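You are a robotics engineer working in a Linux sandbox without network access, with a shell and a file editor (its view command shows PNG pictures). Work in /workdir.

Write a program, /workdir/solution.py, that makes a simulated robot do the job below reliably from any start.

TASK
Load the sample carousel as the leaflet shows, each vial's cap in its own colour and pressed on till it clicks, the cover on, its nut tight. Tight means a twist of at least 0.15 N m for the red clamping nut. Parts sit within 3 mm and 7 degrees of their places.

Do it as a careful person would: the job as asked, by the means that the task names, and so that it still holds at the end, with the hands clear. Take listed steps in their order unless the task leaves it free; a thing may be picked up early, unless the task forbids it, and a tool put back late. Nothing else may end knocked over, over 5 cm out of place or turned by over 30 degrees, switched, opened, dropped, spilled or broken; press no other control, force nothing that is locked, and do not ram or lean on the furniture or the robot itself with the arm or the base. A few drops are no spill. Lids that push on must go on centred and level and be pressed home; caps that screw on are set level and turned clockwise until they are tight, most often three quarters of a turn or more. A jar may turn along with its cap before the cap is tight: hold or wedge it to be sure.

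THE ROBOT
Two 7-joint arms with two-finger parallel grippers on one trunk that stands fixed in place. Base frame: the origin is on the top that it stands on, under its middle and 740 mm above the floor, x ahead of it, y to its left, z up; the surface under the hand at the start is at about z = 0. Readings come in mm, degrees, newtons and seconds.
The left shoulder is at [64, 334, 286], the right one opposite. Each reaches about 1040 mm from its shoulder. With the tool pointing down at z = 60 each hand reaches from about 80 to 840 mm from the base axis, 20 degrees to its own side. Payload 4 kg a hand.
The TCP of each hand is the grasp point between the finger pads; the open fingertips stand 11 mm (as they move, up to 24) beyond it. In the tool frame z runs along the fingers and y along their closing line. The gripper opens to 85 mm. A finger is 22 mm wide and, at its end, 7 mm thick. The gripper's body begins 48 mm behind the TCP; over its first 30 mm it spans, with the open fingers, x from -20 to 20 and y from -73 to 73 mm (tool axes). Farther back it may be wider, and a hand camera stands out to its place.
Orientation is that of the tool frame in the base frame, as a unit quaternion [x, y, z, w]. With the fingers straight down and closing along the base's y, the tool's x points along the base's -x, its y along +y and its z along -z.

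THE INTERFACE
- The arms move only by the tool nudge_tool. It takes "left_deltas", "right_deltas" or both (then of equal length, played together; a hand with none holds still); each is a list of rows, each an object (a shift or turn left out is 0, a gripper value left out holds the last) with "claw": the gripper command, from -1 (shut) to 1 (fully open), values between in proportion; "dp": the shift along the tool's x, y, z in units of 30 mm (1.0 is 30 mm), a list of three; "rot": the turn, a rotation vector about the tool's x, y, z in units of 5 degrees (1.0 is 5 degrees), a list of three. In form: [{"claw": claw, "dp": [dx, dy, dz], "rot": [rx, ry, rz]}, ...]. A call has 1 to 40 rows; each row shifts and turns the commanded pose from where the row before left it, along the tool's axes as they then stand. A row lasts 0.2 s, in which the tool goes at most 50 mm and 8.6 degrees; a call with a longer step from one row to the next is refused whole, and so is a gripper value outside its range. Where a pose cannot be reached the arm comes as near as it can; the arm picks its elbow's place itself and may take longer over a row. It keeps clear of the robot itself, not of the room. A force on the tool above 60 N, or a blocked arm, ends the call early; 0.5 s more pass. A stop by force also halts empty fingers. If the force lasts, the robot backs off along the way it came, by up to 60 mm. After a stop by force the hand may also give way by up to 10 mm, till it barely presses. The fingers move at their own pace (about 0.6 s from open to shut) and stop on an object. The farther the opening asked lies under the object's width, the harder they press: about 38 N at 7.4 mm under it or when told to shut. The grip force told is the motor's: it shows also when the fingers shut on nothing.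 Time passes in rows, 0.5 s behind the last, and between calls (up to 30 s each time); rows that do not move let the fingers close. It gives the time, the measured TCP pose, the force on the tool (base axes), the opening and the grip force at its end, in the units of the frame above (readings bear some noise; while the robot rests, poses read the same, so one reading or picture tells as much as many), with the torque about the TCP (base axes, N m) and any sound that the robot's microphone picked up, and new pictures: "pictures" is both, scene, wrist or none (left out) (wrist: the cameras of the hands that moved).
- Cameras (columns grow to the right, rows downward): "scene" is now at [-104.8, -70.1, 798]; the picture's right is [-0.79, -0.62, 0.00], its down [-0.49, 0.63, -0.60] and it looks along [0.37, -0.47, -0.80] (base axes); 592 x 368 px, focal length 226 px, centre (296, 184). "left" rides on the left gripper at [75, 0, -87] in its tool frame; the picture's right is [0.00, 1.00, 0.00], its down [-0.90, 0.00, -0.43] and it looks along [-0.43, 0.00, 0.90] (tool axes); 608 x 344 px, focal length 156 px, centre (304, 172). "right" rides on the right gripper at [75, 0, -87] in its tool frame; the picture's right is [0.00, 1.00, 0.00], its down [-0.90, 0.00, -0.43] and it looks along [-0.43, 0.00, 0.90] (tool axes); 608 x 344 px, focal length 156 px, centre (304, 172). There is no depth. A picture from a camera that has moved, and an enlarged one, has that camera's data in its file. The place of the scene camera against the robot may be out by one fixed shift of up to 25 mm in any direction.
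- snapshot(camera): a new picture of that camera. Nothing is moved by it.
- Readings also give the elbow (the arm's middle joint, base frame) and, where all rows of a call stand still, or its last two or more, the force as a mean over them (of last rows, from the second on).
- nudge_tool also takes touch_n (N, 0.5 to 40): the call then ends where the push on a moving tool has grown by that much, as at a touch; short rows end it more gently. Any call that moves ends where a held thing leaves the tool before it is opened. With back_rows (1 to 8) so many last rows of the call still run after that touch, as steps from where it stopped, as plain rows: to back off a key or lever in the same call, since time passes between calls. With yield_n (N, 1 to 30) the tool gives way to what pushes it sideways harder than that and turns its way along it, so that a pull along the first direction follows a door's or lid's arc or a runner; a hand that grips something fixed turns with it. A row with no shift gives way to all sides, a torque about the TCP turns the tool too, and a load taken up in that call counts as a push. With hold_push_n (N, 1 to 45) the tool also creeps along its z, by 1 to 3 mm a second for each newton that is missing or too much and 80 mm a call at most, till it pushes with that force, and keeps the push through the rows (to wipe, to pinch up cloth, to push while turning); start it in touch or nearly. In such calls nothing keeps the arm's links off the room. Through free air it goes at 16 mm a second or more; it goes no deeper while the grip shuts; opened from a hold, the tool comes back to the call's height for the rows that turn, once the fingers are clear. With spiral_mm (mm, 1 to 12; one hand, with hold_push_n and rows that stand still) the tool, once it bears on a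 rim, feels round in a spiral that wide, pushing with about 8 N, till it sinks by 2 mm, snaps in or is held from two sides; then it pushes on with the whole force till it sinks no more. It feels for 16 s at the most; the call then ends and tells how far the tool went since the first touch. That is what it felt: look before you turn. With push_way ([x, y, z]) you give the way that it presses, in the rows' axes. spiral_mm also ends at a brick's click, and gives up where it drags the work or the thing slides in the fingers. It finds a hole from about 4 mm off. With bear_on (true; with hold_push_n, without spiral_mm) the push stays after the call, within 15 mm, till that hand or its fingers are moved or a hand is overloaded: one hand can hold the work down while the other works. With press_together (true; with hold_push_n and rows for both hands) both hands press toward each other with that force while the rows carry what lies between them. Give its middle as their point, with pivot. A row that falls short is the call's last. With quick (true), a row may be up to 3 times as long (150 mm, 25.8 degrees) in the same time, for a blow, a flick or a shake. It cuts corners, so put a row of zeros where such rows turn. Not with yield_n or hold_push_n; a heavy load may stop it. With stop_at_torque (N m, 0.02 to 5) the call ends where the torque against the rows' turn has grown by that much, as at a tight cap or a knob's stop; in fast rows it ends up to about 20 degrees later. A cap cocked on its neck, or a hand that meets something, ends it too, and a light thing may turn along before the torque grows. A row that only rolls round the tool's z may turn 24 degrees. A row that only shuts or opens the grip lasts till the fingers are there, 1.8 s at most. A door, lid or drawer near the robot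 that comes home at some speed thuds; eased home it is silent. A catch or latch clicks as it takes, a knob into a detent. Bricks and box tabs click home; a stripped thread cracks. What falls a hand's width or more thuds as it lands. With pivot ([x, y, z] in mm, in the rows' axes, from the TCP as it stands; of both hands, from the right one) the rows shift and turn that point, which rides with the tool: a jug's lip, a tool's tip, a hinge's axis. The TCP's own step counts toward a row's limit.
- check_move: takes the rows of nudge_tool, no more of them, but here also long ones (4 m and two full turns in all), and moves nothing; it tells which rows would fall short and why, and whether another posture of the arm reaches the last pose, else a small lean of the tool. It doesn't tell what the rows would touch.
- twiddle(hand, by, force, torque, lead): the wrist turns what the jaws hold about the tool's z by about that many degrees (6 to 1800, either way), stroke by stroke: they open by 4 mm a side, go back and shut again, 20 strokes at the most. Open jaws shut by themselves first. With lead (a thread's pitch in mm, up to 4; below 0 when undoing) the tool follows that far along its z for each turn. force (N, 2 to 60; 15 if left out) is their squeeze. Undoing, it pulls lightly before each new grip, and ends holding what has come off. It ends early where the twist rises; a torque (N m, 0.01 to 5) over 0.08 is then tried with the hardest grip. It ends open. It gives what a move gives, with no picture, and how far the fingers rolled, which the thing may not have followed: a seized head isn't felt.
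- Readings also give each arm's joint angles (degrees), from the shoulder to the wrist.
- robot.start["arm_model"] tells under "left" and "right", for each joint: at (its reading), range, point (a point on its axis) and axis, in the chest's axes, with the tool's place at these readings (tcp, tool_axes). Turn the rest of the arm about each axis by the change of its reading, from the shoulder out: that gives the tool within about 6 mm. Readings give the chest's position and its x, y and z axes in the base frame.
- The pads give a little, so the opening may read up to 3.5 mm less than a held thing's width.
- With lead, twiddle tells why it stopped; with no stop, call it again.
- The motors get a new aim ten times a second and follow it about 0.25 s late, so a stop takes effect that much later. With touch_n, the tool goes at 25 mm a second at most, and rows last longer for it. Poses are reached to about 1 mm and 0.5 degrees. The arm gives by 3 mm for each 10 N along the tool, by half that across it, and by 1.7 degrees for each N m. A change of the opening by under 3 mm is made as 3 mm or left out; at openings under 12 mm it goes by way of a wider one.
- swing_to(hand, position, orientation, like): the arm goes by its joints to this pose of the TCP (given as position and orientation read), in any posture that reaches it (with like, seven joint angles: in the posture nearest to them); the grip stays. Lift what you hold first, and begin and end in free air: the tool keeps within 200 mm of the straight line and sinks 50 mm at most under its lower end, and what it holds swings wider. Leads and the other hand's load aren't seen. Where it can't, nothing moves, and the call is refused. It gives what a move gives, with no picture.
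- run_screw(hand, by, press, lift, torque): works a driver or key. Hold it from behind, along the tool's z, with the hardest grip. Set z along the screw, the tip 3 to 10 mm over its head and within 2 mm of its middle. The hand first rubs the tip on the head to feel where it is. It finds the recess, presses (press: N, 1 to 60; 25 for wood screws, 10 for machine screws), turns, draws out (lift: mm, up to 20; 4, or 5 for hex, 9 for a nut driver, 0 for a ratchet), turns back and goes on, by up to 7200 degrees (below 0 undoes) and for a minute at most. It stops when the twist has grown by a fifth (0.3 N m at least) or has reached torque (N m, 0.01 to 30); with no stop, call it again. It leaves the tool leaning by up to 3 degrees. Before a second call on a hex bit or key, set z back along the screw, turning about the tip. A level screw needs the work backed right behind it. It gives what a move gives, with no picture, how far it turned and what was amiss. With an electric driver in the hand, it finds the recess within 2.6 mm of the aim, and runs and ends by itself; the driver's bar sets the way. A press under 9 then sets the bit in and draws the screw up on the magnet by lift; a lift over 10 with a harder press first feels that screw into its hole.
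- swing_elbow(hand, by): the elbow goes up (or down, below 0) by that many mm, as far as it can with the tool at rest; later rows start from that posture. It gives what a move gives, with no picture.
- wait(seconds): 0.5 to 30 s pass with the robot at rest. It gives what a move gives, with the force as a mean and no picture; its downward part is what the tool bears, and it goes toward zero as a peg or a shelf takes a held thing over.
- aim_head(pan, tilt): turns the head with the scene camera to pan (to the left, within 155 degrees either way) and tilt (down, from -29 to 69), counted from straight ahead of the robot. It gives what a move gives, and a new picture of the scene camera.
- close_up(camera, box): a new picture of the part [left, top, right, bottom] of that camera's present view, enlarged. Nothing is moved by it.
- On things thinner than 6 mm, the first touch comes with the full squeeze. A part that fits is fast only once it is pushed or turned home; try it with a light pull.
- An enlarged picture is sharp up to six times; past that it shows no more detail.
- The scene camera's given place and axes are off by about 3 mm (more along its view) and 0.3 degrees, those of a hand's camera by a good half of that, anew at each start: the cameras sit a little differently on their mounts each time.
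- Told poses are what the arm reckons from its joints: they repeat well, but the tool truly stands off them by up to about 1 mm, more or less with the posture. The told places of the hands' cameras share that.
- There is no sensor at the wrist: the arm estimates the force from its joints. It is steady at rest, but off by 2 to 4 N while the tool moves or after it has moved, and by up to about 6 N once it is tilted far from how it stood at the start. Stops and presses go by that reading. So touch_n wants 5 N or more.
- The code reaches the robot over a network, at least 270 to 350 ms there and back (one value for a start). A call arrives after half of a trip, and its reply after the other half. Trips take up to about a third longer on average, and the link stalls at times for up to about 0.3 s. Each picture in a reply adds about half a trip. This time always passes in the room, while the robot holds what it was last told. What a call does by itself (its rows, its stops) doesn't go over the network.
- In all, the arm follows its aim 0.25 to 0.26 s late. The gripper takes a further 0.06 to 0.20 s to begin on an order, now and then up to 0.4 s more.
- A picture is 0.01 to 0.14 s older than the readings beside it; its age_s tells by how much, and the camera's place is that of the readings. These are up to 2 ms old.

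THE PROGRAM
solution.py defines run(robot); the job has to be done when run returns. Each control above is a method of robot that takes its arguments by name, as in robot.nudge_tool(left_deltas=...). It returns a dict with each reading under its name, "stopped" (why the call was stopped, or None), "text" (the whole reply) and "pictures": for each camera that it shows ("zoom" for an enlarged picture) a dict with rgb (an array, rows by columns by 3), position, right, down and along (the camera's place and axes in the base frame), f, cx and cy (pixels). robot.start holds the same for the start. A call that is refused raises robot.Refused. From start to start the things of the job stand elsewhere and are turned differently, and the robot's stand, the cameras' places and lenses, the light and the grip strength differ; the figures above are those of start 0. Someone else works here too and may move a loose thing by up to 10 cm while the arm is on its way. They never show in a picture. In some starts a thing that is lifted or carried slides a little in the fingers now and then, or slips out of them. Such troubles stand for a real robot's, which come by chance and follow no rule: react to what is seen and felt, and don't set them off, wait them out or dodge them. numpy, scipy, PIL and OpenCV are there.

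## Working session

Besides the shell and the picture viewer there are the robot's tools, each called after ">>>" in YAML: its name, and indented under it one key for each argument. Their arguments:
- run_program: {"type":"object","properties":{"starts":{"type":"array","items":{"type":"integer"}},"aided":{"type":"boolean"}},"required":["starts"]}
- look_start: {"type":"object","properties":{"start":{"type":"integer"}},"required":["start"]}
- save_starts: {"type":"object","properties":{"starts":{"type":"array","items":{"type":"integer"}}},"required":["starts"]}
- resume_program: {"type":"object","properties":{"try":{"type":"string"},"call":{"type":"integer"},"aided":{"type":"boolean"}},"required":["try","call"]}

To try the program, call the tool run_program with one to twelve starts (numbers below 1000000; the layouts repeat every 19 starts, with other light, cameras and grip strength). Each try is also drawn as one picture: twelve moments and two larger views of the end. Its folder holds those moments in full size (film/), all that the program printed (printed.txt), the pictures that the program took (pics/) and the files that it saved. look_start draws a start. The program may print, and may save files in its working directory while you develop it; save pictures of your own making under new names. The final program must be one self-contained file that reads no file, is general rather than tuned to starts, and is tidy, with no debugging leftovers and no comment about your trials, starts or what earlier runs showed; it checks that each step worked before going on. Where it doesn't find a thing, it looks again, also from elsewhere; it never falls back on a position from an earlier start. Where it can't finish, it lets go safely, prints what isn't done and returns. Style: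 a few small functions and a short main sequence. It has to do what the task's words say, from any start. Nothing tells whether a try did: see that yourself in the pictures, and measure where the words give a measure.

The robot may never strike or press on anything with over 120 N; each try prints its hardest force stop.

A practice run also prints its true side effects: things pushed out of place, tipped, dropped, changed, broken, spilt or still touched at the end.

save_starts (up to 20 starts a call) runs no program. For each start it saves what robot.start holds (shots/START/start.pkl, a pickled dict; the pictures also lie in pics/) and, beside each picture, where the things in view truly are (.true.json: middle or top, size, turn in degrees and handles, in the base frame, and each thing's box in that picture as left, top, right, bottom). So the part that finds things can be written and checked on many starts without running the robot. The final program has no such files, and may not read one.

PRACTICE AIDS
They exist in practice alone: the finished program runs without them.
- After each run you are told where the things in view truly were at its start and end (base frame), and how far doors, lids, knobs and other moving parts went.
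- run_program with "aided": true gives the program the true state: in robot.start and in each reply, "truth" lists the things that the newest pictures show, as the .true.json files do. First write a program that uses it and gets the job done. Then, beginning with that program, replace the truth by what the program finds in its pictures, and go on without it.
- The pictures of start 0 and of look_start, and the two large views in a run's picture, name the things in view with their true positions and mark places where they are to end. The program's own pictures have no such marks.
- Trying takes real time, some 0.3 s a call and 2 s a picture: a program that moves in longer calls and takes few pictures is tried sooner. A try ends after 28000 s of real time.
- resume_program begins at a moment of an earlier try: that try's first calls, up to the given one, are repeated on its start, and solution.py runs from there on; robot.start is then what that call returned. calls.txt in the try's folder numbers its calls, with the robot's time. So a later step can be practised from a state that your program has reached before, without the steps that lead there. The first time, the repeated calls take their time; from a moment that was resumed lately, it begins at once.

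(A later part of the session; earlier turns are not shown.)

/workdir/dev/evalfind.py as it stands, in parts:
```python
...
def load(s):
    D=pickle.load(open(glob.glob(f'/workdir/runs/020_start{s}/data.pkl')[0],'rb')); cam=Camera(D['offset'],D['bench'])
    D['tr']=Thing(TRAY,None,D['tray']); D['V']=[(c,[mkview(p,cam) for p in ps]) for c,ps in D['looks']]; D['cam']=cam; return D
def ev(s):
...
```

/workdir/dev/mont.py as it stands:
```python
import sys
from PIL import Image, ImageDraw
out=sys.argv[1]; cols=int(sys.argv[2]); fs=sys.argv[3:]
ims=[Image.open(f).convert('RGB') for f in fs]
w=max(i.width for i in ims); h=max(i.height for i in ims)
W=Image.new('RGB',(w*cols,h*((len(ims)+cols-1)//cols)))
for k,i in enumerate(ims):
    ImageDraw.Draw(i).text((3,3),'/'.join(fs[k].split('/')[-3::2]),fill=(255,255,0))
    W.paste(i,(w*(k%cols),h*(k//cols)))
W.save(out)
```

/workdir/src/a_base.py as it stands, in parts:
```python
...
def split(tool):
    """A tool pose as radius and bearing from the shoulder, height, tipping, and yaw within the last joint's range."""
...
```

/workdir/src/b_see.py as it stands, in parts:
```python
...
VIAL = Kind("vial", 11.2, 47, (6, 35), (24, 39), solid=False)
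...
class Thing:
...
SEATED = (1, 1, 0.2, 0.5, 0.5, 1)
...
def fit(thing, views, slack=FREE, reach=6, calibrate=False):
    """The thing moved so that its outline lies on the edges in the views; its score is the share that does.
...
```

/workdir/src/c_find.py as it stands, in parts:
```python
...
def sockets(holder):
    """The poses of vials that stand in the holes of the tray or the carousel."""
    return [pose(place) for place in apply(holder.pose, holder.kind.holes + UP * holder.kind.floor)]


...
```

>>> run_program:
  starts: [0,7,3,5]

```text
start 0: the program ran to its end; ended at 2468 s after 1754 calls; force stops 0; side effects: none; picture: runs/022_start0/film.png
truly, at the start (base frame, mm): sample carousel middle [504.0, -626.0, 50.0], turned 150.0 degrees; white vial middle [377.0, -419.0, 30.0], turned -45.0 degrees; blue vial middle [351.0, -285.0, 24.0], turned 137.0 degrees; blue vial middle [408.0, -450.0, 30.0], turned -45.0 degrees; orange vial middle [346.0, -388.0, 30.0], turned -45.0 degrees; green vial middle [472.0, -449.0, 30.0], turned -45.0 degrees; orange vial middle [249.0, -393.0, 24.0], turned 33.0 degrees; orange vial middle [441.0, -418.0, 30.0], turned -45.0 degrees; carousel cover middle [700.0, -765.0, 23.0], turned 123.0 degrees; white snap cap middle [374.0, -484.0, 12.0], turned 135.0 degrees; blue snap cap middle [259.0, -481.0, 6.0], turned -140.0 degrees; blue snap cap middle [327.0, -346.0, 6.0], turned -160.0 degrees; orange snap cap middle [312.0, -540.0, 6.0], turned 5.0 degrees; green snap cap middle [372.0, -553.0, 12.0], turned 90.0 degrees; orange snap cap middle [300.0, -443.0, 12.0], turned -23.0 degrees; orange snap cap middle [405.0, -515.0, 12.0], turned 135.0 degrees
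truly, at the end (base frame, mm): sample carousel middle [542.0, -597.0, 50.0], turned -163.0 degrees; white vial middle [529.0, -552.0, 31.0], turned -105.0 degrees; blue vial middle [498.0, -578.0, 31.0], turned 137.0 degrees; blue vial middle [494.0, -619.0, 31.0], turned 1.0 degrees; orange vial middle [590.0, -628.0, 31.0], turned -16.0 degrees; green vial middle [559.0, -653.0, 31.0], turned 110.0 degrees; orange vial middle [519.0, -649.0, 31.0], turned 141.0 degrees; orange vial middle [594.0, -587.0, 31.0], turned -170.0 degrees; carousel cover middle [544.0, -603.0, 69.0], turned 156.0 degrees; white snap cap middle [529.0, -552.0, 51.0], turned 50.0 degrees; blue snap cap middle [494.0, -619.0, 51.0], turned -170.0 degrees; blue snap cap middle [498.0, -578.0, 51.0], turned -126.0 degrees; orange snap cap middle [519.0, -649.0, 51.0], turned 42.0 degrees; green snap cap middle [559.0, -653.0, 51.0], turned -38.0 degrees; orange snap cap middle [590.0, -628.0, 51.0], turned -16.0 degrees; orange snap cap middle [594.0, -587.0, 51.0], turned -38.0 degrees
Trouble: the nut does not get tight.
Trouble: the nut does not get tight.
Trouble: the nut does not get tight.
Trouble: the nut does not get tight.
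Trouble: the nut does not get tight.
Not done: nut tight

start 7: the program ran to its end; ended at 844 s after 361 calls; force stops 0; side effects: as vial2 is still touched; picture: runs/022_start7/film.png
truly, at the start (base frame, mm): sample carousel middle [531.0, -600.0, 50.0], turned -47.0 degrees; white vial middle [377.0, -419.0, 30.0], turned -45.0 degrees; blue vial middle [378.0, -356.0, 30.0], turned -45.0 degrees; blue vial middle [408.0, -450.0, 30.0], turned -45.0 degrees; orange vial middle [354.0, -319.0, 24.0], turned 104.0 degrees; green vial middle [472.0, -449.0, 30.0], turned -45.0 degrees; orange vial middle [275.0, -371.0, 24.0], turned 81.0 degrees; orange vial middle [441.0, -418.0, 30.0], turned -45.0 degrees; carousel cover middle [679.0, -739.0, 23.0], turned 146.0 degrees; white snap cap middle [374.0, -484.0, 12.0], turned 135.0 degrees; blue snap cap middle [374.0, -596.0, 6.0], turned -106.0 degrees; blue snap cap middle [343.0, -453.0, 12.0], turned 135.0 degrees; orange snap cap middle [343.0, -515.0, 12.0], turned 135.0 degrees; green snap cap middle [253.0, -443.0, 10.0], turned 1.0 degrees; orange snap cap middle [312.0, -422.0, 12.0], turned 135.0 degrees; orange snap cap middle [405.0, -515.0, 12.0], turned 135.0 degrees
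truly, at the end (base frame, mm): sample carousel middle [531.0, -600.0, 50.0], turned -47.0 degrees; white vial middle [498.0, -632.0, 31.0], turned 8.0 degrees; blue vial middle [533.0, -648.0, 31.0], turned 83.0 degrees; blue vial middle [497.0, -728.0, 136.0], turned -129.0 degrees; orange vial middle [354.0, -319.0, 24.0], turned 104.0 degrees; green vial middle [472.0, -449.0, 30.0], turned -45.0 degrees; orange vial middle [275.0, -371.0, 24.0], turned 81.0 degrees; orange vial middle [441.0, -418.0, 30.0], turned -45.0 degrees; carousel cover middle [679.0, -739.0, 23.0], turned 146.0 degrees; white snap cap middle [374.0, -484.0, 12.0], turned 135.0 degrees; blue snap cap middle [374.0, -596.0, 6.0], turned -106.0 degrees; blue snap cap middle [343.0, -453.0, 12.0], turned 135.0 degrees; orange snap cap middle [343.0, -516.0, 12.0], turned 135.0 degrees; green snap cap middle [253.0, -443.0, 10.0], turned 0.0 degrees; orange snap cap middle [312.0, -422.0, 12.0], turned 135.0 degrees; orange snap cap middle [405.0, -516.0, 12.0], turned 135.0 degrees
Trouble: the blue vial does not stand in its hole.
Trouble: the blue vial is not seen in the hand.
Trouble: the blue vial is not where it was.
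Trouble: there is no free spot for the blue vial.
Trouble: there is no free spot for the blue vial.
Not done: blue vial into hole 2; blue vial into hole 3; orange vial into hole 4; green vial into hole 5; orange vial into hole 6; orange vial into hole 7; white cap onto vial 1; blue cap onto vial 2; blue cap onto vial 3; orange cap onto vial 4; green cap onto vial 5; orange cap onto vial 6; orange cap onto vial 7; cover onto the post; nut onto the pin; nut tight

start 3: the program ran to its end; ended at 2427 s after 1730 calls; force stops 0; side effects: none; picture: runs/022_start3/film.png
truly, at the start (base frame, mm): sample carousel middle [483.0, -564.0, 50.0], turned -145.0 degrees; white vial middle [342.0, -384.0, 30.0], turned -45.0 degrees; blue vial middle [224.0, -352.0, 24.0], turned -158.0 degrees; blue vial middle [373.0, -415.0, 30.0], turned -45.0 degrees; orange vial middle [261.0, -249.0, 24.0], turned 76.0 degrees; green vial middle [436.0, -414.0, 30.0], turned -45.0 degrees; orange vial middle [374.0, -351.0, 30.0], turned -45.0 degrees; orange vial middle [356.0, -502.0, 30.0], turned -178.0 degrees; carousel cover middle [622.0, -712.0, 23.0], turned 125.0 degrees; white snap cap middle [339.0, -449.0, 12.0], turned 135.0 degrees; blue snap cap middle [203.0, -401.0, 6.0], turned 99.0 degrees; blue snap cap middle [308.0, -418.0, 12.0], turned 135.0 degrees; orange snap cap middle [295.0, -517.0, 6.0], turned -82.0 degrees; green snap cap middle [276.0, -449.0, 12.0], turned 135.0 degrees; orange snap cap middle [276.0, -387.0, 12.0], turned 135.0 degrees; orange snap cap middle [261.0, -319.0, 6.0], turned 63.0 degrees
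truly, at the end (base frame, mm): sample carousel middle [536.0, -535.0, 50.0], turned -96.0 degrees; white vial middle [489.0, -530.0, 31.0], turned -40.0 degrees; blue vial middle [501.0, -569.0, 31.0], turned 115.0 degrees; blue vial middle [536.0, -588.0, 31.0], turned 86.0 degrees; orange vial middle [574.0, -577.0, 31.0], turned -154.0 degrees; green vial middle [594.0, -542.0, 31.0], turned -171.0 degrees; orange vial middle [583.0, -503.0, 31.0], turned -146.0 degrees; orange vial middle [547.0, -483.0, 31.0], turned 140.0 degrees; carousel cover middle [542.0, -536.0, 69.0], turned 173.0 degrees; white snap cap middle [489.0, -530.0, 51.0], turned -120.0 degrees; blue snap cap middle [501.0, -569.0, 51.0], turned 180.0 degrees; blue snap cap middle [536.0, -588.0, 51.0], turned -5.0 degrees; orange snap cap middle [547.0, -483.0, 51.0], turned -176.0 degrees; green snap cap middle [594.0, -542.0, 51.0], turned -38.0 degrees; orange snap cap middle [583.0, -503.0, 51.0], turned -16.0 degrees; orange snap cap middle [574.0, -577.0, 51.0], turned -137.0 degrees
Trouble: the nut does not get tight.
Trouble: the nut does not get tight.
Trouble: the nut does not get tight.
Trouble: the nut does not get tight.
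Trouble: the nut does not get tight.
Not done: nut tight

start 5: the program ran to its end; ended at 2523 s after 1772 calls; force stops 0; side effects: none; picture: runs/022_start5/film.png
truly, at the start (base frame, mm): sample carousel middle [512.0, -629.0, 50.0], turned 36.0 degrees; white vial middle [255.0, -406.0, 24.0], turned 54.0 degrees; blue vial middle [378.0, -356.0, 30.0], turned -45.0 degrees; blue vial middle [408.0, -450.0, 30.0], turned -45.0 degrees; orange vial middle [346.0, -388.0, 30.0], turned -45.0 degrees; green vial middle [516.0, -410.0, 11.0], turned -48.0 degrees; orange vial middle [302.0, -359.0, 24.0], turned -38.0 degrees; orange vial middle [441.0, -418.0, 30.0], turned -45.0 degrees; carousel cover middle [670.0, -761.0, 23.0], turned 124.0 degrees; white snap cap middle [374.0, -484.0, 12.0], turned 135.0 degrees; blue snap cap middle [256.0, -467.0, 10.0], turned 105.0 degrees; blue snap cap middle [356.0, -294.0, 6.0], turned 87.0 degrees; orange snap cap middle [343.0, -515.0, 12.0], turned 135.0 degrees; green snap cap middle [365.0, -559.0, 12.0], turned 73.0 degrees; orange snap cap middle [312.0, -422.0, 12.0], turned 135.0 degrees; orange snap cap middle [405.0, -515.0, 12.0], turned 135.0 degrees
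truly, at the end (base frame, mm): sample carousel middle [534.0, -612.0, 50.0], turned 76.0 degrees; white vial middle [578.0, -624.0, 31.0], turned -135.0 degrees; blue vial middle [573.0, -583.0, 31.0], turned -161.0 degrees; blue vial middle [541.0, -559.0, 31.0], turned -115.0 degrees; orange vial middle [483.0, -637.0, 31.0], turned 26.0 degrees; green vial middle [477.0, -597.0, 31.0], turned -26.0 degrees; orange vial middle [515.0, -662.0, 31.0], turned 65.0 degrees; orange vial middle [501.0, -565.0, 31.0], turned -69.0 degrees; carousel cover middle [528.0, -611.0, 69.0], turned 164.0 degrees; white snap cap middle [578.0, -624.0, 51.0], turned -83.0 degrees; blue snap cap middle [541.0, -559.0, 51.0], turned 17.0 degrees; blue snap cap middle [573.0, -583.0, 51.0], turned -21.0 degrees; orange snap cap middle [501.0, -565.0, 51.0], turned -163.0 degrees; green snap cap middle [477.0, -597.0, 51.0], turned 39.0 degrees; orange snap cap middle [483.0, -637.0, 51.0], turned 139.0 degrees; orange snap cap middle [515.0, -662.0, 51.0], turned -173.0 degrees
Trouble: the nut does not get tight.
Trouble: the nut does not get tight.
Trouble: the nut does not get tight.
Trouble: the nut does not get tight.
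Trouble: the nut does not get tight.
Not done: nut tight
```

```bash
cd /workdir && awk '/start_nut/{p=1} p' runs/022_start0/log.txt | cut -c1-210 | head -90 | grep -v "feel"; awk '/start_nut/{p=1} p' runs/022_start0/log.txt | grep feel | head -60 | awk '{printf "%s ", $4}'
```

```text
785s c485 ===== start_nut
825s c506 search nut (502.0 -631.1) 0.47 (378.6 -447.9) 0.78
839s c512 inspect nut (754.4 -868.0 6.0) 0.00 0.94
839s c513 choose 0.28 2.70 5 (871.0 -37.5 -251.6 -15.0 -26.0 0.0 150.0)
846s c516 hover nut (754.4 -868.0 14.0) 0.00 0.88 (-0.4 -0.2 0.0)
851s c518 gripped 31.60 37.60 (0.0 0.1 -0.0)
852s c520 in hand nut 0.85 (-2.5 -0.0 18.5) (2.5 -0.0 -2.2) 28.35
852s c521 choose 2.81 0.18 5 (527.1 -33.7 -163.6 -16.7 -22.9 0.0 144.0)
860s c524 track 0.91 (0.0 -0.9) -1.06
862s c526 in hand nut 0.87 (-2.9 0.0 17.9) (-0.4 0.0 -0.6) 28.41
862s c527 track 0.89 (-0.0 -0.0) 0.09
866s c529   above (0.7 0.2)
867s c530 lower nut True (-0.1 0.3 -0.3) 96.69 snap
870s c533 in place nut 0.96 (0.1 0.6 0.8) 1.67
870s c533 ===== tighten_nut
876s c536 track 0.88 (-0.5 1.7) -0.51
876s c537 in place nut 1.00 (0.2 0.2 6.7) 0.24
882s c541   nut 31.60 (-0.1 -0.0 -0.0) 0.05
890s c542 stroke 239.98 None (501.5 -631.3 113.7) [-5.00 1.40 12.40] 0.04 (-14.0 44.5 36.2 85.0 -28.9 59.8 -96.9)
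903s c548 track 0.86 (0.1 -0.2) 0.06
903s c549 in place nut 1.00 (0.1 0.3 5.9) 0.09
909s c553   nut 31.60 (-0.1 0.1 -0.0) -0.07
909s c554    arm (-42.0 42.1 -13.5 83.1 11.3 56.3 75.8) [] None stopped in row 7 (right hand): the torque grew by the amount asked; the commanded pose is now the measured one
912s c554 stroke 35.88 stopped in row 7 (right hand): the torque grew by the amount asked; the commanded pose is now the measured one (501.7 -630.5 114.9) [0.80 0.70 -0.20] -0.05 (-42.0 42.1 -13.5 83.1 11.3 56.
926s c566 track 0.85 (0.2 0.2) 0.22
926s c567 in place nut 1.00 (0.2 0.2 5.9) 0.29
932s c571   nut 31.20 (-0.4 -0.3 1.1) 0.01
940s c572 stroke 240.03 None (501.6 -631.0 115.2) [-4.20 1.10 10.40] 0.06 (-11.9 45.5 40.1 84.7 -31.6 61.4 -94.6)
952s c578 track 0.85 (-0.2 -0.1) -0.09
952s c579 in place nut 1.00 (0.1 0.3 5.1) 0.13
959s c583   nut 31.60 (0.0 -0.5 0.2) 0.03
968s c584 stroke 239.74 None (501.8 -631.0 114.2) [-1.60 0.80 10.70] 0.12 (-10.8 46.2 42.3 84.8 -33.3 62.0 -93.8)
981s c590 track 0.83 (0.3 0.0) 0.09
981s c591 in place nut 0.98 (0.1 0.3 3.9) 0.06
987s c595   nut 31.60 (-0.3 -1.0 0.2) 0.00
995s c596 stroke 240.11 None (502.5 -630.8 114.1) [-3.40 2.10 10.50] 0.00 (-10.3 46.6 43.4 84.7 -34.2 62.5 -92.8)
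1008s c602 track 0.85 (0.1 -0.3) 0.11
1008s c603 in place nut 1.00 (0.3 0.3 3.3) 0.20
1014s c607   nut 31.20 (-0.3 -0.4 0.1) 0.04
1023s c608 stroke 239.74 None (502.3 -631.2 114.0) [-4.00 3.20 11.30] 0.16 (-10.0 46.7 44.1 85.0 -35.0 62.5 -92.5)
1036s c614 track 0.86 (-0.1 -0.0) -0.18
1036s c615 in place nut 0.98 (0.3 0.3 2.5) 0.07
1042s c619   nut 31.60 (-0.7 0.5 -0.1) 0.09
1050s c620 stroke 240.09 None (501.0 -631.3 113.9) [-5.80 2.50 12.20] 0.06 (-9.9 46.8 44.5 85.1 -35.3 62.7 -91.8)
1062s c626 track 0.85 (-0.5 0.2) 0.01
1062s c627 in place nut 1.00 (0.3 0.3 1.9) 0.16
1068s c631   nut 31.60 (-0.1 -0.3 0.5) 0.06
1076s c632 stroke 240.19 None (501.3 -631.4 114.4) [-3.00 0.00 12.40] 0.03 (-9.2 47.3 45.8 84.8 -36.1 63.5 -91.3)
1088s c638 track 0.84 (0.0 -0.0) 0.16
1088s c639 in place nut 0.98 (0.2 0.3 0.7) 0.19
1094s c643   nut 31.20 (-0.4 -0.2 -0.6) -0.08
1107s c644 stroke 240.11 None (501.4 -631.2 113.4) [-3.80 1.70 10.90] 0.05 (-8.8 47.5 46.7 85.2 -37.0 63.4 -90.5)
1119s c650 track 0.84 (-0.1 -0.1) -0.26
1119s c651 in place nut 1.00 (0.3 0.3 0.2) 0.08
1126s c655   nut 31.60 (-0.4 -0.4 -0.1) 0.07
1126s c656    arm (-13.0 44.9 37.9 84.9 -29.9 60.4 -57.0) [] None stopped in row 25 (right hand): the torque grew by the amount asked; the commanded pose is now the measured on
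1133s c656 stroke 201.02 stopped in row 25 (right hand): the torque grew by the amount asked; the commanded pose is now the measured one (501.4 -631.4 113.9) [1.30 -0.80 0.70] 0.03 (-13.0 44.9 37.9 84.9 -29.9 6
1152s c668 track 0.89 (-0.1 -0.1) 0.17
1152s c669 in place nut 0.97 (0.3 0.4 -0.6) 0.10
1158s c673   nut 31.60 (-0.1 -0.6 -0.2) 0.05
1158s c674    arm (-41.1 41.8 -11.1 83.4 8.7 55.7 108.0) [] None stopped in row 5 (right hand): the torque grew by the amount asked; the commanded pose is now the measured one
1160s c674 stroke 6.01 stopped in row 5 (right hand): the torque grew by the amount asked; the commanded pose is now the measured one (500.9 -631.6 114.5) [-1.60 0.50 0.10] -0.17 (-41.1 41.8 -11.1 83.4 8.7 55.7
1173s c686 track 0.89 (0.4 0.7) 0.40
1173s c687 in place nut 1.00 (0.3 0.3 -0.5) 0.08
1179s c691   nut 32.00 (-0.2 0.5 0.4) -0.06
1179s c692    arm (-41.7 41.7 -12.6 83.8 10.2 55.5 111.6) [] None stopped in row 5 (right hand): the torque grew by the amount asked; the commanded pose is now the measured one
1180s c692 stroke 0.97 stopped in row 5 (right hand): the torque grew by the amount asked; the commanded pose is now the measured one (500.7 -629.8 114.7) [0.00 0.20 0.00] -0.05 (-41.7 41.7 -12.6 83.8 10.2 55.5
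0.06 0.01 -0.05 0.04 0.02 0.09 0.29 0.24 0.33 0.38 0.61 0.53 0.55 0.50 0.53 0.64 0.53 0.49 0.39 0.22 0.27 0.48 0.41 0.59 0.25 0.43 0.51 0.43 0.46 0.58 0.29 0.60 0.56 0.45 0.46 0.43 0.61 0.70 0.56 0.48 0.53 0.38 0.60 0.47 0.67 0.42 0.53 0.31 0.35 0.57 0.64 0.56 0.53 0.45 0.02 0.38 0.62 0.58 0.30 0.29 
```

```bash
cd /workdir && awk '/load_vial 1/{p=1} p' runs/022_start7/log.txt | cut -c1-200 | head -50
```

```text
157s c74 ===== load_vial 1
157s c75 choose 2.97 0.00 5 (321.2 -3.8 -230.1 -0.0 -0.1 0.0 163.1)
164s c79 hover blue vial (378.6 -356.5 29.4) 0.08 0.52 (1.1 -0.3 0.0)
168s c81 gripped 21.90 24.80 (-0.3 0.2 -0.1)
170s c83 in hand blue vial 0.80 (-1.6 0.0 26.9) (-2.0 0.0 0.5) 2.00
170s c84 choose 2.16 0.35 4 (568.7 -33.4 -228.1 1.8 0.8 0.0 294.0)
177s c87 track 0.97 (-0.0 -0.3) 0.01
179s c89 in hand blue vial 0.78 (-2.0 0.0 26.8) (-0.4 -0.0 -0.0) 1.67
179s c90 track 0.98 (0.1 0.5) 0.02
182s c92   above (-0.8 0.1)
185s c93 lower vial True (-0.1 -0.0 -1.1) 6.41 
188s c96 in place blue vial 0.39 (0.2 0.0 -0.0) 0.39
188s c96 TROUBLE the blue vial does not stand in its hole
188s c96 ===== load_vial 1
232s c118 search vial (535.5 -597.6) 0.64 (377.6 -450.6) 0.63
248s c124 examine (533.0 -648.7 0.0) [[white vial (562.6 -650.5 22.5) 75.85 0.53] [white cap (497.7 -651.2 16.2) 100.73 0.51]]
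265s c130 examine (377.8 -382.7 -0.0) [[blue cap (342.9 -453.9 12.0) 0.00 0.95] [orange cap (311.7 -422.8 11.7) 4.94 0.87] [orange vial (440.6 -419.0 29.4) 0.28 0.71] [blue vial (408.3 -451.3 29.4) 0.
281s c136 examine (445.5 -450.8 -0.0) [[orange cap (405.3 -516.0 12.0) 4.69 0.89] [green vial (471.8 -449.8 29.4) 0.15 0.70] [white cap (374.3 -484.8 12.0) 0.00 0.67] [orange vial (440.7 -418.7 29.5) 
296s c142 examine (377.5 -518.5 0.0) [[blue cap (373.6 -597.3 6.0) 0.00 0.96] [blue cap (342.9 -453.9 12.0) 0.00 0.95] [orange cap (342.6 -516.5 12.0) 0.00 0.95] [orange cap (405.1 -516.4 12.0) 0.00 0
315s c148 examine (309.7 -450.5 0.0) [[green cap (252.0 -443.9 8.8) 22.66 0.99] [blue cap (342.8 -453.8 12.0) 0.00 0.94] [orange cap (311.7 -422.7 12.0) 0.00 0.92] [orange cap (342.7 -516.3 12.0) 0.00
337s c154 examine (274.0 -372.0 0.0) [[green cap (252.5 -444.1 9.4) 22.63 0.96] [orange cap (312.0 -422.8 12.0) 0.00 0.92] [orange vial (275.7 -372.4 23.5) 0.00 0.62] [orange vial (354.1 -320.3 23.5) 
361s c160 examine (353.0 -319.0 0.0) [[orange vial (275.7 -371.9 23.5) 0.00 0.63] [orange vial (354.8 -319.2 23.5) 0.00 0.60]]
380s c166 examine (375.0 -595.0 0.0) [[blue cap (374.0 -596.8 6.0) 0.00 0.95] [orange cap (342.9 -516.0 11.3) 5.80 0.92] [orange cap (405.0 -516.0 12.0) 0.00 0.92]]
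397s c172 examine (547.6 -450.6 0.0) [[green vial (471.6 -449.9 29.4) 0.16 0.66]]
409s c178 examine (497.8 -330.4 0.0) []
425s c184 examine (207.6 -450.6 0.0) [[green cap (252.7 -444.1 9.5) 24.75 0.98]]
440s c190 examine (257.4 -570.8 0.0) []
454s c196 examine (497.8 -570.8 0.0) [[white vial (476.1 -577.4 17.2) 90.00 0.51]]
454s c197    arm (29.3 31.0 -15.6 92.9 9.3 57.1 19.9) [right hand out of reach, approached as far as the arm can] None None
468s c198    arm (29.2 31.0 -15.6 92.9 9.2 57.1 19.9) [right hand out of reach, approached as far as the arm can] None None
469s c200    arm (29.2 31.0 -15.6 92.9 9.2 57.1 19.9) [right hand out of reach, approached as far as the arm can] None None
472s c203    arm (28.9 28.4 -17.0 90.9 8.8 61.8 22.5) [right hand out of reach, approached as far as the arm can] None None
473s c204 examine (-18.0 -16.0 0.0) [[blue vial (-33.9 4.8 20.7) 79.04 0.56] [white cap (-46.4 -47.2 18.5) 139.07 0.52]]
473s c205 choose 2.96 0.00 5 (369.1 -18.4 -230.1 -0.1 0.1 0.0 183.0)
491s c208 hover blue vial (408.3 -451.3 29.4) 0.09 0.55 (1.0 0.2 0.0)
495s c210 gripped 21.90 24.70 (-0.1 -0.4 1.5)
496s c212 in hand blue vial 0.75 (-1.2 0.0 28.4) (-1.3 0.0 0.5) 1.94
496s c213 choose 2.30 0.40 5 (569.8 -33.5 -226.5 1.7 1.0 0.0 300.0)
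503s c216 track 0.95 (-0.4 0.5) -0.12
505s c218 in hand blue vial 0.85 (-2.8 0.0 28.1) (-1.6 0.0 -0.3) -1.91
505s c219 track 0.96 (-0.0 0.2) 0.12
508s c221   above (1.1 -0.4)
510s c222 lower vial True (0.5 0.0 16.6) 24.06 
512s c225 in hand blue vial 0.43 (-5.2 0.0 39.5) (-2.5 0.0 11.4) -24.65
512s c226 track 0.96 (0.1 0.2) -0.21
512s c227 choose 1.61 1.34 5 (586.9 -32.3 -221.3 0.0 24.7 0.0 180.0)
520s c230 track 0.88 (-0.0 -0.4) 0.02
522s c232 in hand blue vial 0.29 (-6.1 0.0 43.3) (-0.9 0.0 3.8) -31.53
522s c232 TROUBLE the blue vial is not seen in the hand
522s c232 ===== load_vial 1
```

```bash
cd /workdir/runs && python ../dev/mont.py /workdir/pics/m.png 3 022_start0/fit0533.jpg 022_start0/fit0537.jpg 022_start0/fit0669.jpg 022_start7/fit0096.jpg 022_start7/fit0079.jpg 022_start7/fit0083.jpg 022_start7/fit0225.jpg 022_start7/fit0232.jpg 022_start0/fit0668.jpg; grep -h "TROUBLE" 022_start[035]/log.txt | grep -v nut; grep -h "lower\|press\|set down" 022_start[035]/log.txt | cut -c1-110 | grep -v "lower vial True (.*) [67]\.[0-9]* $" | awk '{$1="";print}' | head -70
```

```text
 c127 lower vial True (0.0 -0.4 14.4) 21.83
 c222 lower vial True (0.3 -0.0 1.5) 8.92
 c244 lower cap True (-0.3 -0.1 7.5) 52.40
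 c251 lower cap True (0.2 -0.5 8.4) 53.41
 c258 lower cap True (-0.5 -0.7 2.4) 47.34
 c259 press None 46.62 [-2.20 1.60 14.10]
 c269 press again None snap (2.6 -1.2 -0.8) [-8.00 5.40 36.60]
 c291 lower cap True (0.2 -0.5 1.1) 46.14
 c292 press None snap 44.62 [-2.10 0.80 14.10]
 c315 lower cap True (-0.0 -0.3 1.7) 46.65
 c316 press None snap 44.95 [-1.60 1.80 15.10]
 c339 lower cap True (0.8 0.0 1.7) 46.66
 c340 press None snap 44.88 [-2.90 1.10 13.90]
 c363 lower cap True (0.1 -0.5 1.8) 46.69
 c364 press None 45.78 [-2.00 1.00 14.00]
 c374 press again None snap (2.2 -1.1 -0.6) [-8.60 4.50 37.40]
 c396 lower cap True (0.4 -0.2 7.9) 52.81
 c403 lower cap True (1.1 -1.0 7.5) 52.48
 c410 lower cap True (-0.0 -0.7 1.9) 46.86
 c411 press None 46.32 [-3.40 2.40 14.00]
 c421 press again None snap (1.1 -0.7 -1.0) [-8.20 7.40 36.60]
 c443 lower cap True (0.8 -0.1 1.2) 46.17
 c444 press None 45.18 [-2.20 1.60 12.90]
 c454 press again None snap (2.0 -2.9 -1.5) [-6.20 2.80 35.80]
 c482 lower cover True (-0.7 -0.8 -1.6) 50.32 snap
 c530 lower nut True (-0.1 0.3 -0.3) 96.69 snap
 c237 lower cap True (0.6 -0.1 2.0) 46.97
 c238 press None snap 45.27 [-2.50 2.40 16.10]
 c261 lower cap True (0.2 0.2 2.0) 46.90
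 c262 press None snap 45.30 [-2.50 0.40 16.80]
 c285 lower cap True (0.5 0.2 1.6) 46.55
 c286 press None snap 45.05 [-2.50 2.00 14.70]
 c309 lower cap True (0.3 0.2 7.6) 52.61
 c316 lower cap True (0.1 -0.3 7.8) 52.74
 c323 lower cap True (0.8 0.6 1.9) 46.68
 c324 press None snap 45.19 [-2.70 1.70 14.80]
 c347 lower cap True (0.9 -0.2 1.3) 46.26
 c348 press None 45.49 [-4.00 0.50 16.20]
 c358 press again None snap (2.9 -3.2 -1.7) [-4.20 0.90 36.00]
 c380 lower cap True (0.1 -0.5 1.3) 46.29
 c381 press None 45.51 [-2.70 1.10 15.50]
 c391 press again None snap (1.2 -0.8 -1.3) [-11.40 5.70 36.00]
 c413 lower cap True (0.5 -0.5 2.4) 47.31
 c414 press None 46.67 [-6.10 0.40 13.60]
 c424 press again None snap (4.9 0.3 -1.9) [-5.40 1.30 32.70]
 c452 lower cover True (0.3 -0.1 -1.3) 50.61 snap
 c500 lower nut True (0.2 0.0 -1.2) 95.79 snap
 c152 set down 90 0 stopped in row 2 (right hand): the force on the tool changed by as much as was asked;
 c167 set down 0 0 stopped in row 2 (right hand): the force on the tool changed by as much as was asked; t
 c254 lower cap True (0.2 0.3 8.1) 53.02
 c261 lower cap True (0.5 0.3 7.9) 52.79
 c268 lower cap True (0.4 -0.4 8.3) 53.19
 c275 lower cap True (0.5 0.6 8.5) 53.53
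 c282 lower cap True (0.7 -0.6 7.8) 52.74
 c289 lower cap True (0.6 0.6 2.0) 46.96
 c290 press None 46.23 [-2.60 2.40 15.10]
 c300 press again None snap (3.0 0.1 -1.8) [-6.90 5.10 36.90]
 c322 lower cap True (0.9 0.3 0.4) 45.31
 c323 press None 44.91 [-3.30 2.70 14.50]
 c333 press again None snap (0.6 -0.7 -1.7) [-8.60 4.50 35.30]
 c355 lower cap True (0.2 0.4 0.8) 45.74
 c356 press None 44.93 [-2.10 2.20 12.80]
 c366 press again None snap (2.4 -0.6 -1.4) [-7.00 6.20 35.90]
 c388 lower cap True (0.2 -0.5 6.4) 51.32
 c395 lower cap True (0.0 0.4 1.3) 46.20
 c396 press None snap 44.72 [-1.90 1.00 14.10]
 c419 lower cap True (0.3 -0.1 1.2) 46.14
 c420 press None snap 44.55 [-2.00 0.80 16.10]
 c443 lower cap True (0.6 -0.0 1.2) 46.15
 c444 press None snap 44.86 [-0.60 1.50 15.10]
```

View /workdir/pics/m.png

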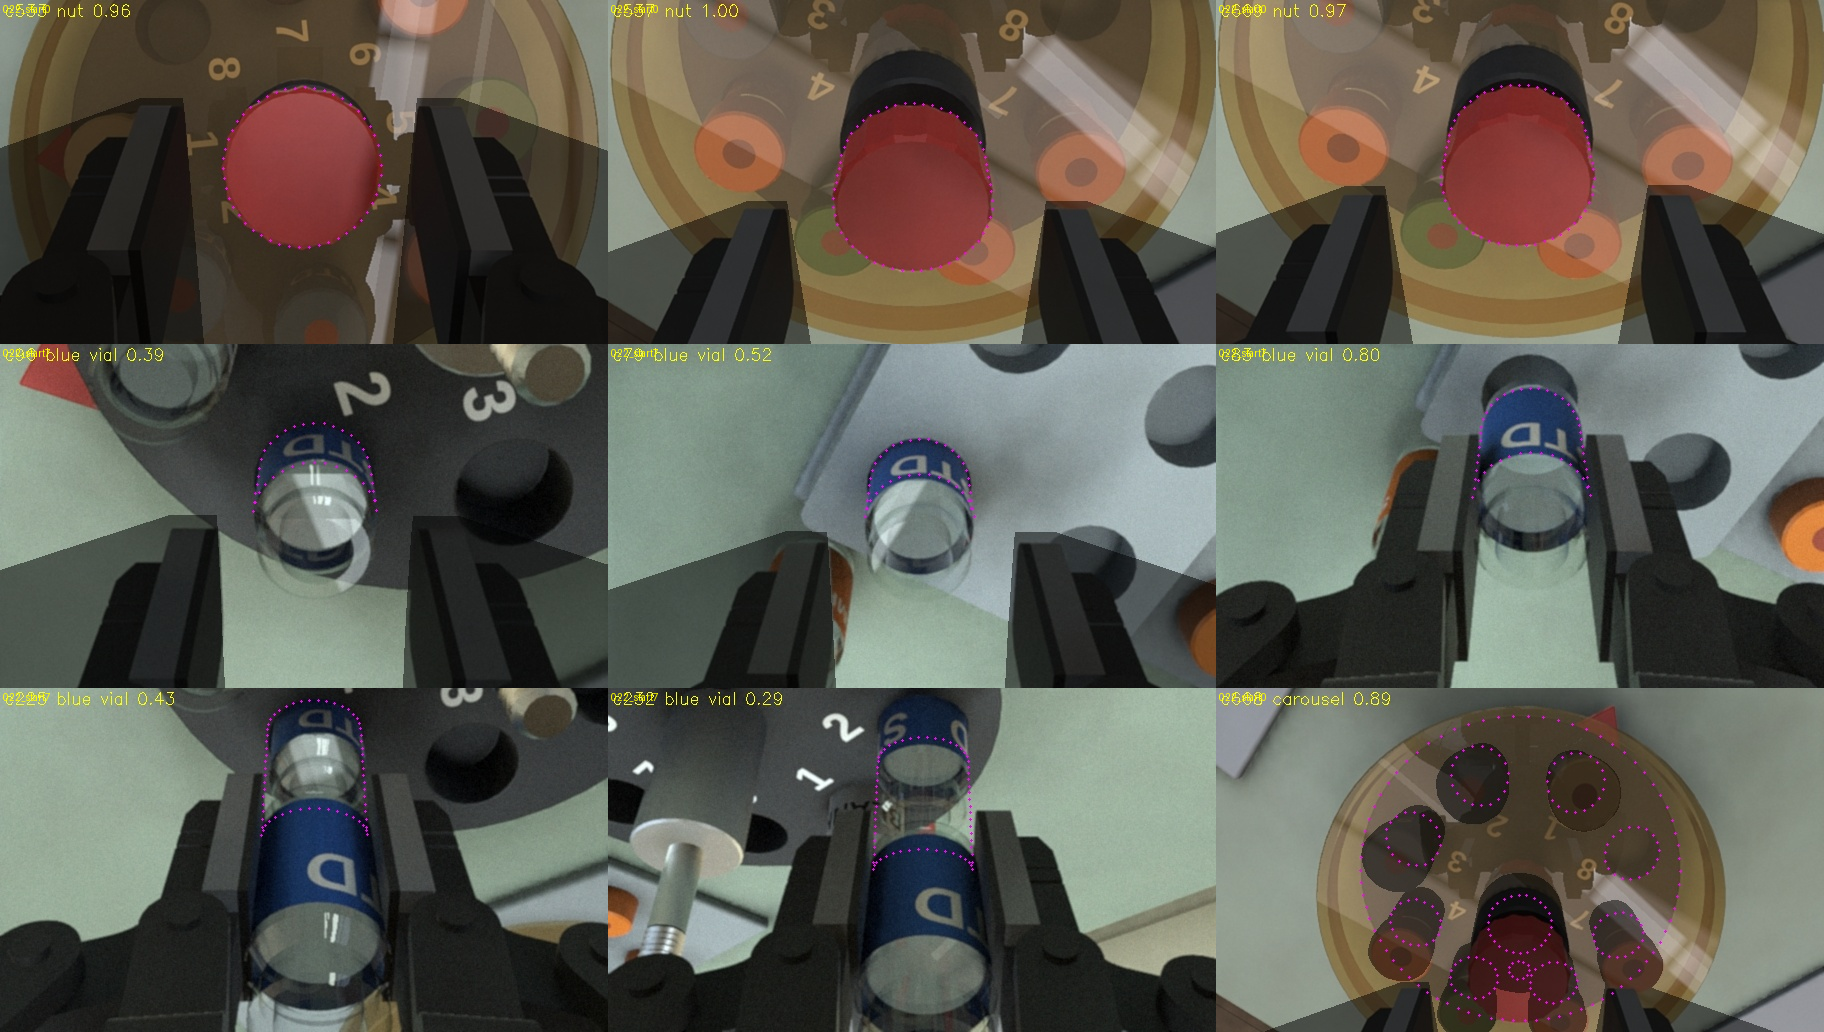

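```bash
cd /workdir/runs && awk '/cap_vial 0/{p=1} /cap_vial 2/{p=0} p' 022_start5/log.txt | cut -c1-120 | awk '{$1="";print}' | head -42; for s in 3 5; do grep "in place nut" 022_start$s/log.txt | head -14 | awk '{printf "%s ", $9}'; echo; grep -E "stroke" 022_start$s/log.txt | head -13 | awk '{printf "%s ", $4}'; echo; grep feel 022_start$s/log.txt | head -24 | awk '{printf "%s ", $4}'; echo; done
```

```text
 c235 ===== cap_vial 0
 c236 choose 1.15 1.06 3 (345.7 -26.0 -252.5 0.0 -0.0 -0.0 195.0)
 c240 hover white cap (373.7 -485.0 12.0) 0.00 0.98 (0.3 0.1 0.0)
 c242 gripped 25.20 32.90 (-0.4 -0.7 -0.4)
 c244 in hand white cap 0.88 (5.5 0.0 20.8) (0.1 0.0 -0.3) -0.57
 c245 choose 1.79 0.20 3 (588.9 -34.7 -214.1 -0.5 -0.3 0.0 300.0)
 c248 track 0.96 (-0.2 -0.2) -0.15
 c250 in hand white cap 0.94 (6.0 0.0 20.3) (0.6 0.0 -0.5) -0.13
 c251 in place white vial 0.85 (-0.2 0.1 0.0) 0.00
 c253 above (-0.1 0.1)
 c254 lower cap True (0.2 0.3 8.1) 53.02
 c257 in hand white cap 0.91 (6.0 0.1 20.0) (0.0 0.0 -0.3) -4.62
 c258 in place white vial 0.88 (-0.3 0.4 0.0) 0.00
 c260 above (0.4 0.6)
 c261 lower cap True (0.5 0.3 7.9) 52.79
 c264 in hand white cap 0.90 (5.9 0.1 19.7) (-0.1 0.0 -0.3) -5.47
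 c265 in place white vial 0.89 (-0.1 0.4 0.0) 0.00
 c267 above (-0.6 -0.3)
 c268 lower cap True (0.4 -0.4 8.3) 53.19
 c271 in hand white cap 0.89 (6.3 0.1 19.8) (0.3 -0.0 0.1) -5.71
 c272 in place white vial 0.84 (-0.1 0.3 0.0) 0.00
 c274 above (0.3 0.0)
 c275 lower cap True (0.5 0.6 8.5) 53.53
 c278 in hand white cap 0.91 (6.1 0.0 19.9) (-0.1 -0.0 0.1) -6.16
 c279 in place white vial 0.86 (-0.4 0.2 0.0) 0.00
 c281 above (0.1 -0.2)
 c282 lower cap True (0.7 -0.6 7.8) 52.74
 c285 in hand white cap 0.92 (6.2 0.0 20.1) (0.0 -0.0 0.2) -6.76
 c286 in place white vial 0.89 (-0.2 0.1 -0.0) 0.00
 c288 above (-0.4 -0.0)
 c289 lower cap True (0.6 0.6 2.0) 46.96
 c290 press None 46.23 [-2.60 2.40 15.10]
 c294 in place white cap 0.97 (-0.2 -0.2 2.7) 0.74
 c300 press again None snap (3.0 0.1 -1.8) [-6.90 5.10 36.90]
 c303 in place white cap 0.96 (-0.4 -0.1 1.3) 0.47
 c303 ===== cap_vial 1
 c304 choose 2.14 0.81 5 (300.1 7.7 -258.5 0.0 -0.0 -0.0 165.0)
 c308 hover blue cap (355.4 -294.9 6.0) 0.00 0.97 (0.2 -0.0 0.0)
 c310 gripped 24.80 33.00 (1.1 0.5 -0.1)
 c312 in hand blue cap 0.86 (-0.8 0.0 21.7) (0.2 0.0 0.3) -0.27
 c313 choose 1.66 0.38 3 (582.6 -30.7 -213.3 0.1 -0.3 -0.0 18.0)
 c316 track 0.94 (-0.3 -0.0) -0.04
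-0.0) 6.5) 5.8) 5.6) 4.6) 3.8) 3.2) 2.9) 2.3) 1.7) 1.1) 0.7) -0.3) -0.7) 
239.86 55.50 240.02 239.99 239.99 17.97 240.04 176.03 35.44 239.81 239.79 146.06 1.62 
0.14 0.03 0.12 0.07 -0.01 -0.02 0.08 0.01 0.09 0.17 0.14 0.13 0.14 0.06 0.18 0.22 0.17 0.09 0.10 0.13 0.04 0.08 0.11 0.16 
0.7) 6.6) 5.8) 4.9) 4.0) 3.2) 2.6) 1.9) 0.7) 0.1) -0.5) -0.9) -0.8) -0.7) 
240.00 239.83 239.95 239.70 240.01 239.63 239.69 239.95 239.70 24.16 2.51 3.32 3.08 
0.36 0.41 0.39 0.45 0.57 0.59 0.34 0.40 0.38 0.56 0.44 0.42 0.40 0.67 0.59 0.48 0.46 0.35 0.29 0.48 0.54 0.42 0.49 0.31 
```

```bash
cd /workdir && awk '/c232 TROUBLE/{p=1} p' runs/022_start7/log.txt | cut -c1-170 | grep -v examine | head -30
cat > /tmp/e.py <<'EOF'
exec(open('/workdir/dev/evalfind.py').read().split("def ev(")[0])
for low in (12.5,13.5,14.5,15.5,16.5):
    K=replace(VIAL,band=(low,35)); out={}
    for s in (38,43,44,45,48,49,51,53):
        D=_c[s] if s in globals().setdefault('_c',{}) else _c.setdefault(s,load(s))
        for t in D['truth']:
            if 'vial' not in t['name']: continue
            for h in sockets(D['tr']):
                if np.linalg.norm(h[:2,3]-t['centre'][:2])<4:
                    for c,V in D['V'][:2]:
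                        if np.linalg.norm(c[:2]-h[:2,3])<70:
                            f=fit(Thing(K,t['name'].split()[0],h),V,SEATED,3); out.setdefault(f.colour,[]).append(f.score)
    print(low,{k:(len(v),round(np.mean(v),2),round(min(v),2)) for k,v in out.items()})
EOF
OMP_NUM_THREADS=1 python /tmp/e.py | sed 's/np.float64//g'
```

```text
522s c232 TROUBLE the blue vial is not seen in the hand
522s c232 ===== load_vial 1
522s c233 choose 2.53 0.46 5 (569.9 -42.2 -228.8 15.8 18.9 0.0 140.0)
531s c236 set down 0 0 None (0.9 0.6 -7.1)
534s c239 choose 2.99 0.00 5 (549.0 -42.2 -236.0 0.0 -0.0 -0.0 135.0)
540s c243 hover blue vial (464.9 -703.6 23.5) 0.00 0.00 (0.0 0.0 0.0)
540s c243 TROUBLE the blue vial is not where it was
540s c243 ===== load_vial 1
581s c266 search vial (535.4 -597.8) 0.63 (377.5 -450.6) 0.64
794s c345    arm (17.2 35.2 -35.7 92.2 23.0 59.9 8.2) [right hand out of reach, approached as far as the arm can] None None
807s c346    arm (17.1 35.2 -35.7 92.2 22.9 59.9 8.3) [right hand out of reach, approached as far as the arm can] None None
808s c348    arm (17.1 35.2 -35.7 92.2 22.9 59.9 8.3) [right hand out of reach, approached as far as the arm can] None None
812s c351    arm (16.6 32.7 -37.4 89.8 21.3 64.7 11.3) [right hand out of reach, approached as far as the arm can] None None
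813s c353 choose -1.40 4.40 5 (604.4 -41.9 -254.4 11.7 13.6 0.0 139.3)
833s c356 hover blue vial (496.6 -729.4 11.2) 90.00 0.79 (-0.8 1.0 -0.0)
839s c358 gripped 21.60 24.60 (1.2 0.5 1.1)
840s c360 in hand blue vial 0.75 (-8.0 0.0 24.9) (-0.2 0.0 -0.3) 70.21
840s c360 TROUBLE there is no free spot for the blue vial
840s c360 ===== load_vial 1
840s c360 TROUBLE there is no free spot for the blue vial
844s c361 END
12.5 {'white': (6, (0.91), (0.85)), 'blue': (11, (0.68), (0.58)), 'orange': (14, (0.57), (0.45)), 'green': (6, (0.62), (0.51))}
13.5 {'white': (6, (0.89), (0.85)), 'blue': (11, (0.72), (0.65)), 'orange': (14, (0.64), (0.5)), 'green': (6, (0.69), (0.6))}
14.5 {'white': (6, (0.88), (0.82)), 'blue': (11, (0.74), (0.69)), 'orange': (14, (0.71), (0.65)), 'green': (6, (0.73), (0.67))}
15.5 {'white': (6, (0.8), (0.75)), 'blue': (11, (0.74), (0.69)), 'orange': (14, (0.72), (0.66)), 'green': (6, (0.74), (0.7))}
16.5 {'white': (6, (0.76), (0.73)), 'blue': (11, (0.7), (0.65)), 'orange': (14, (0.71), (0.67)), 'green': (6, (0.74), (0.7))}
```

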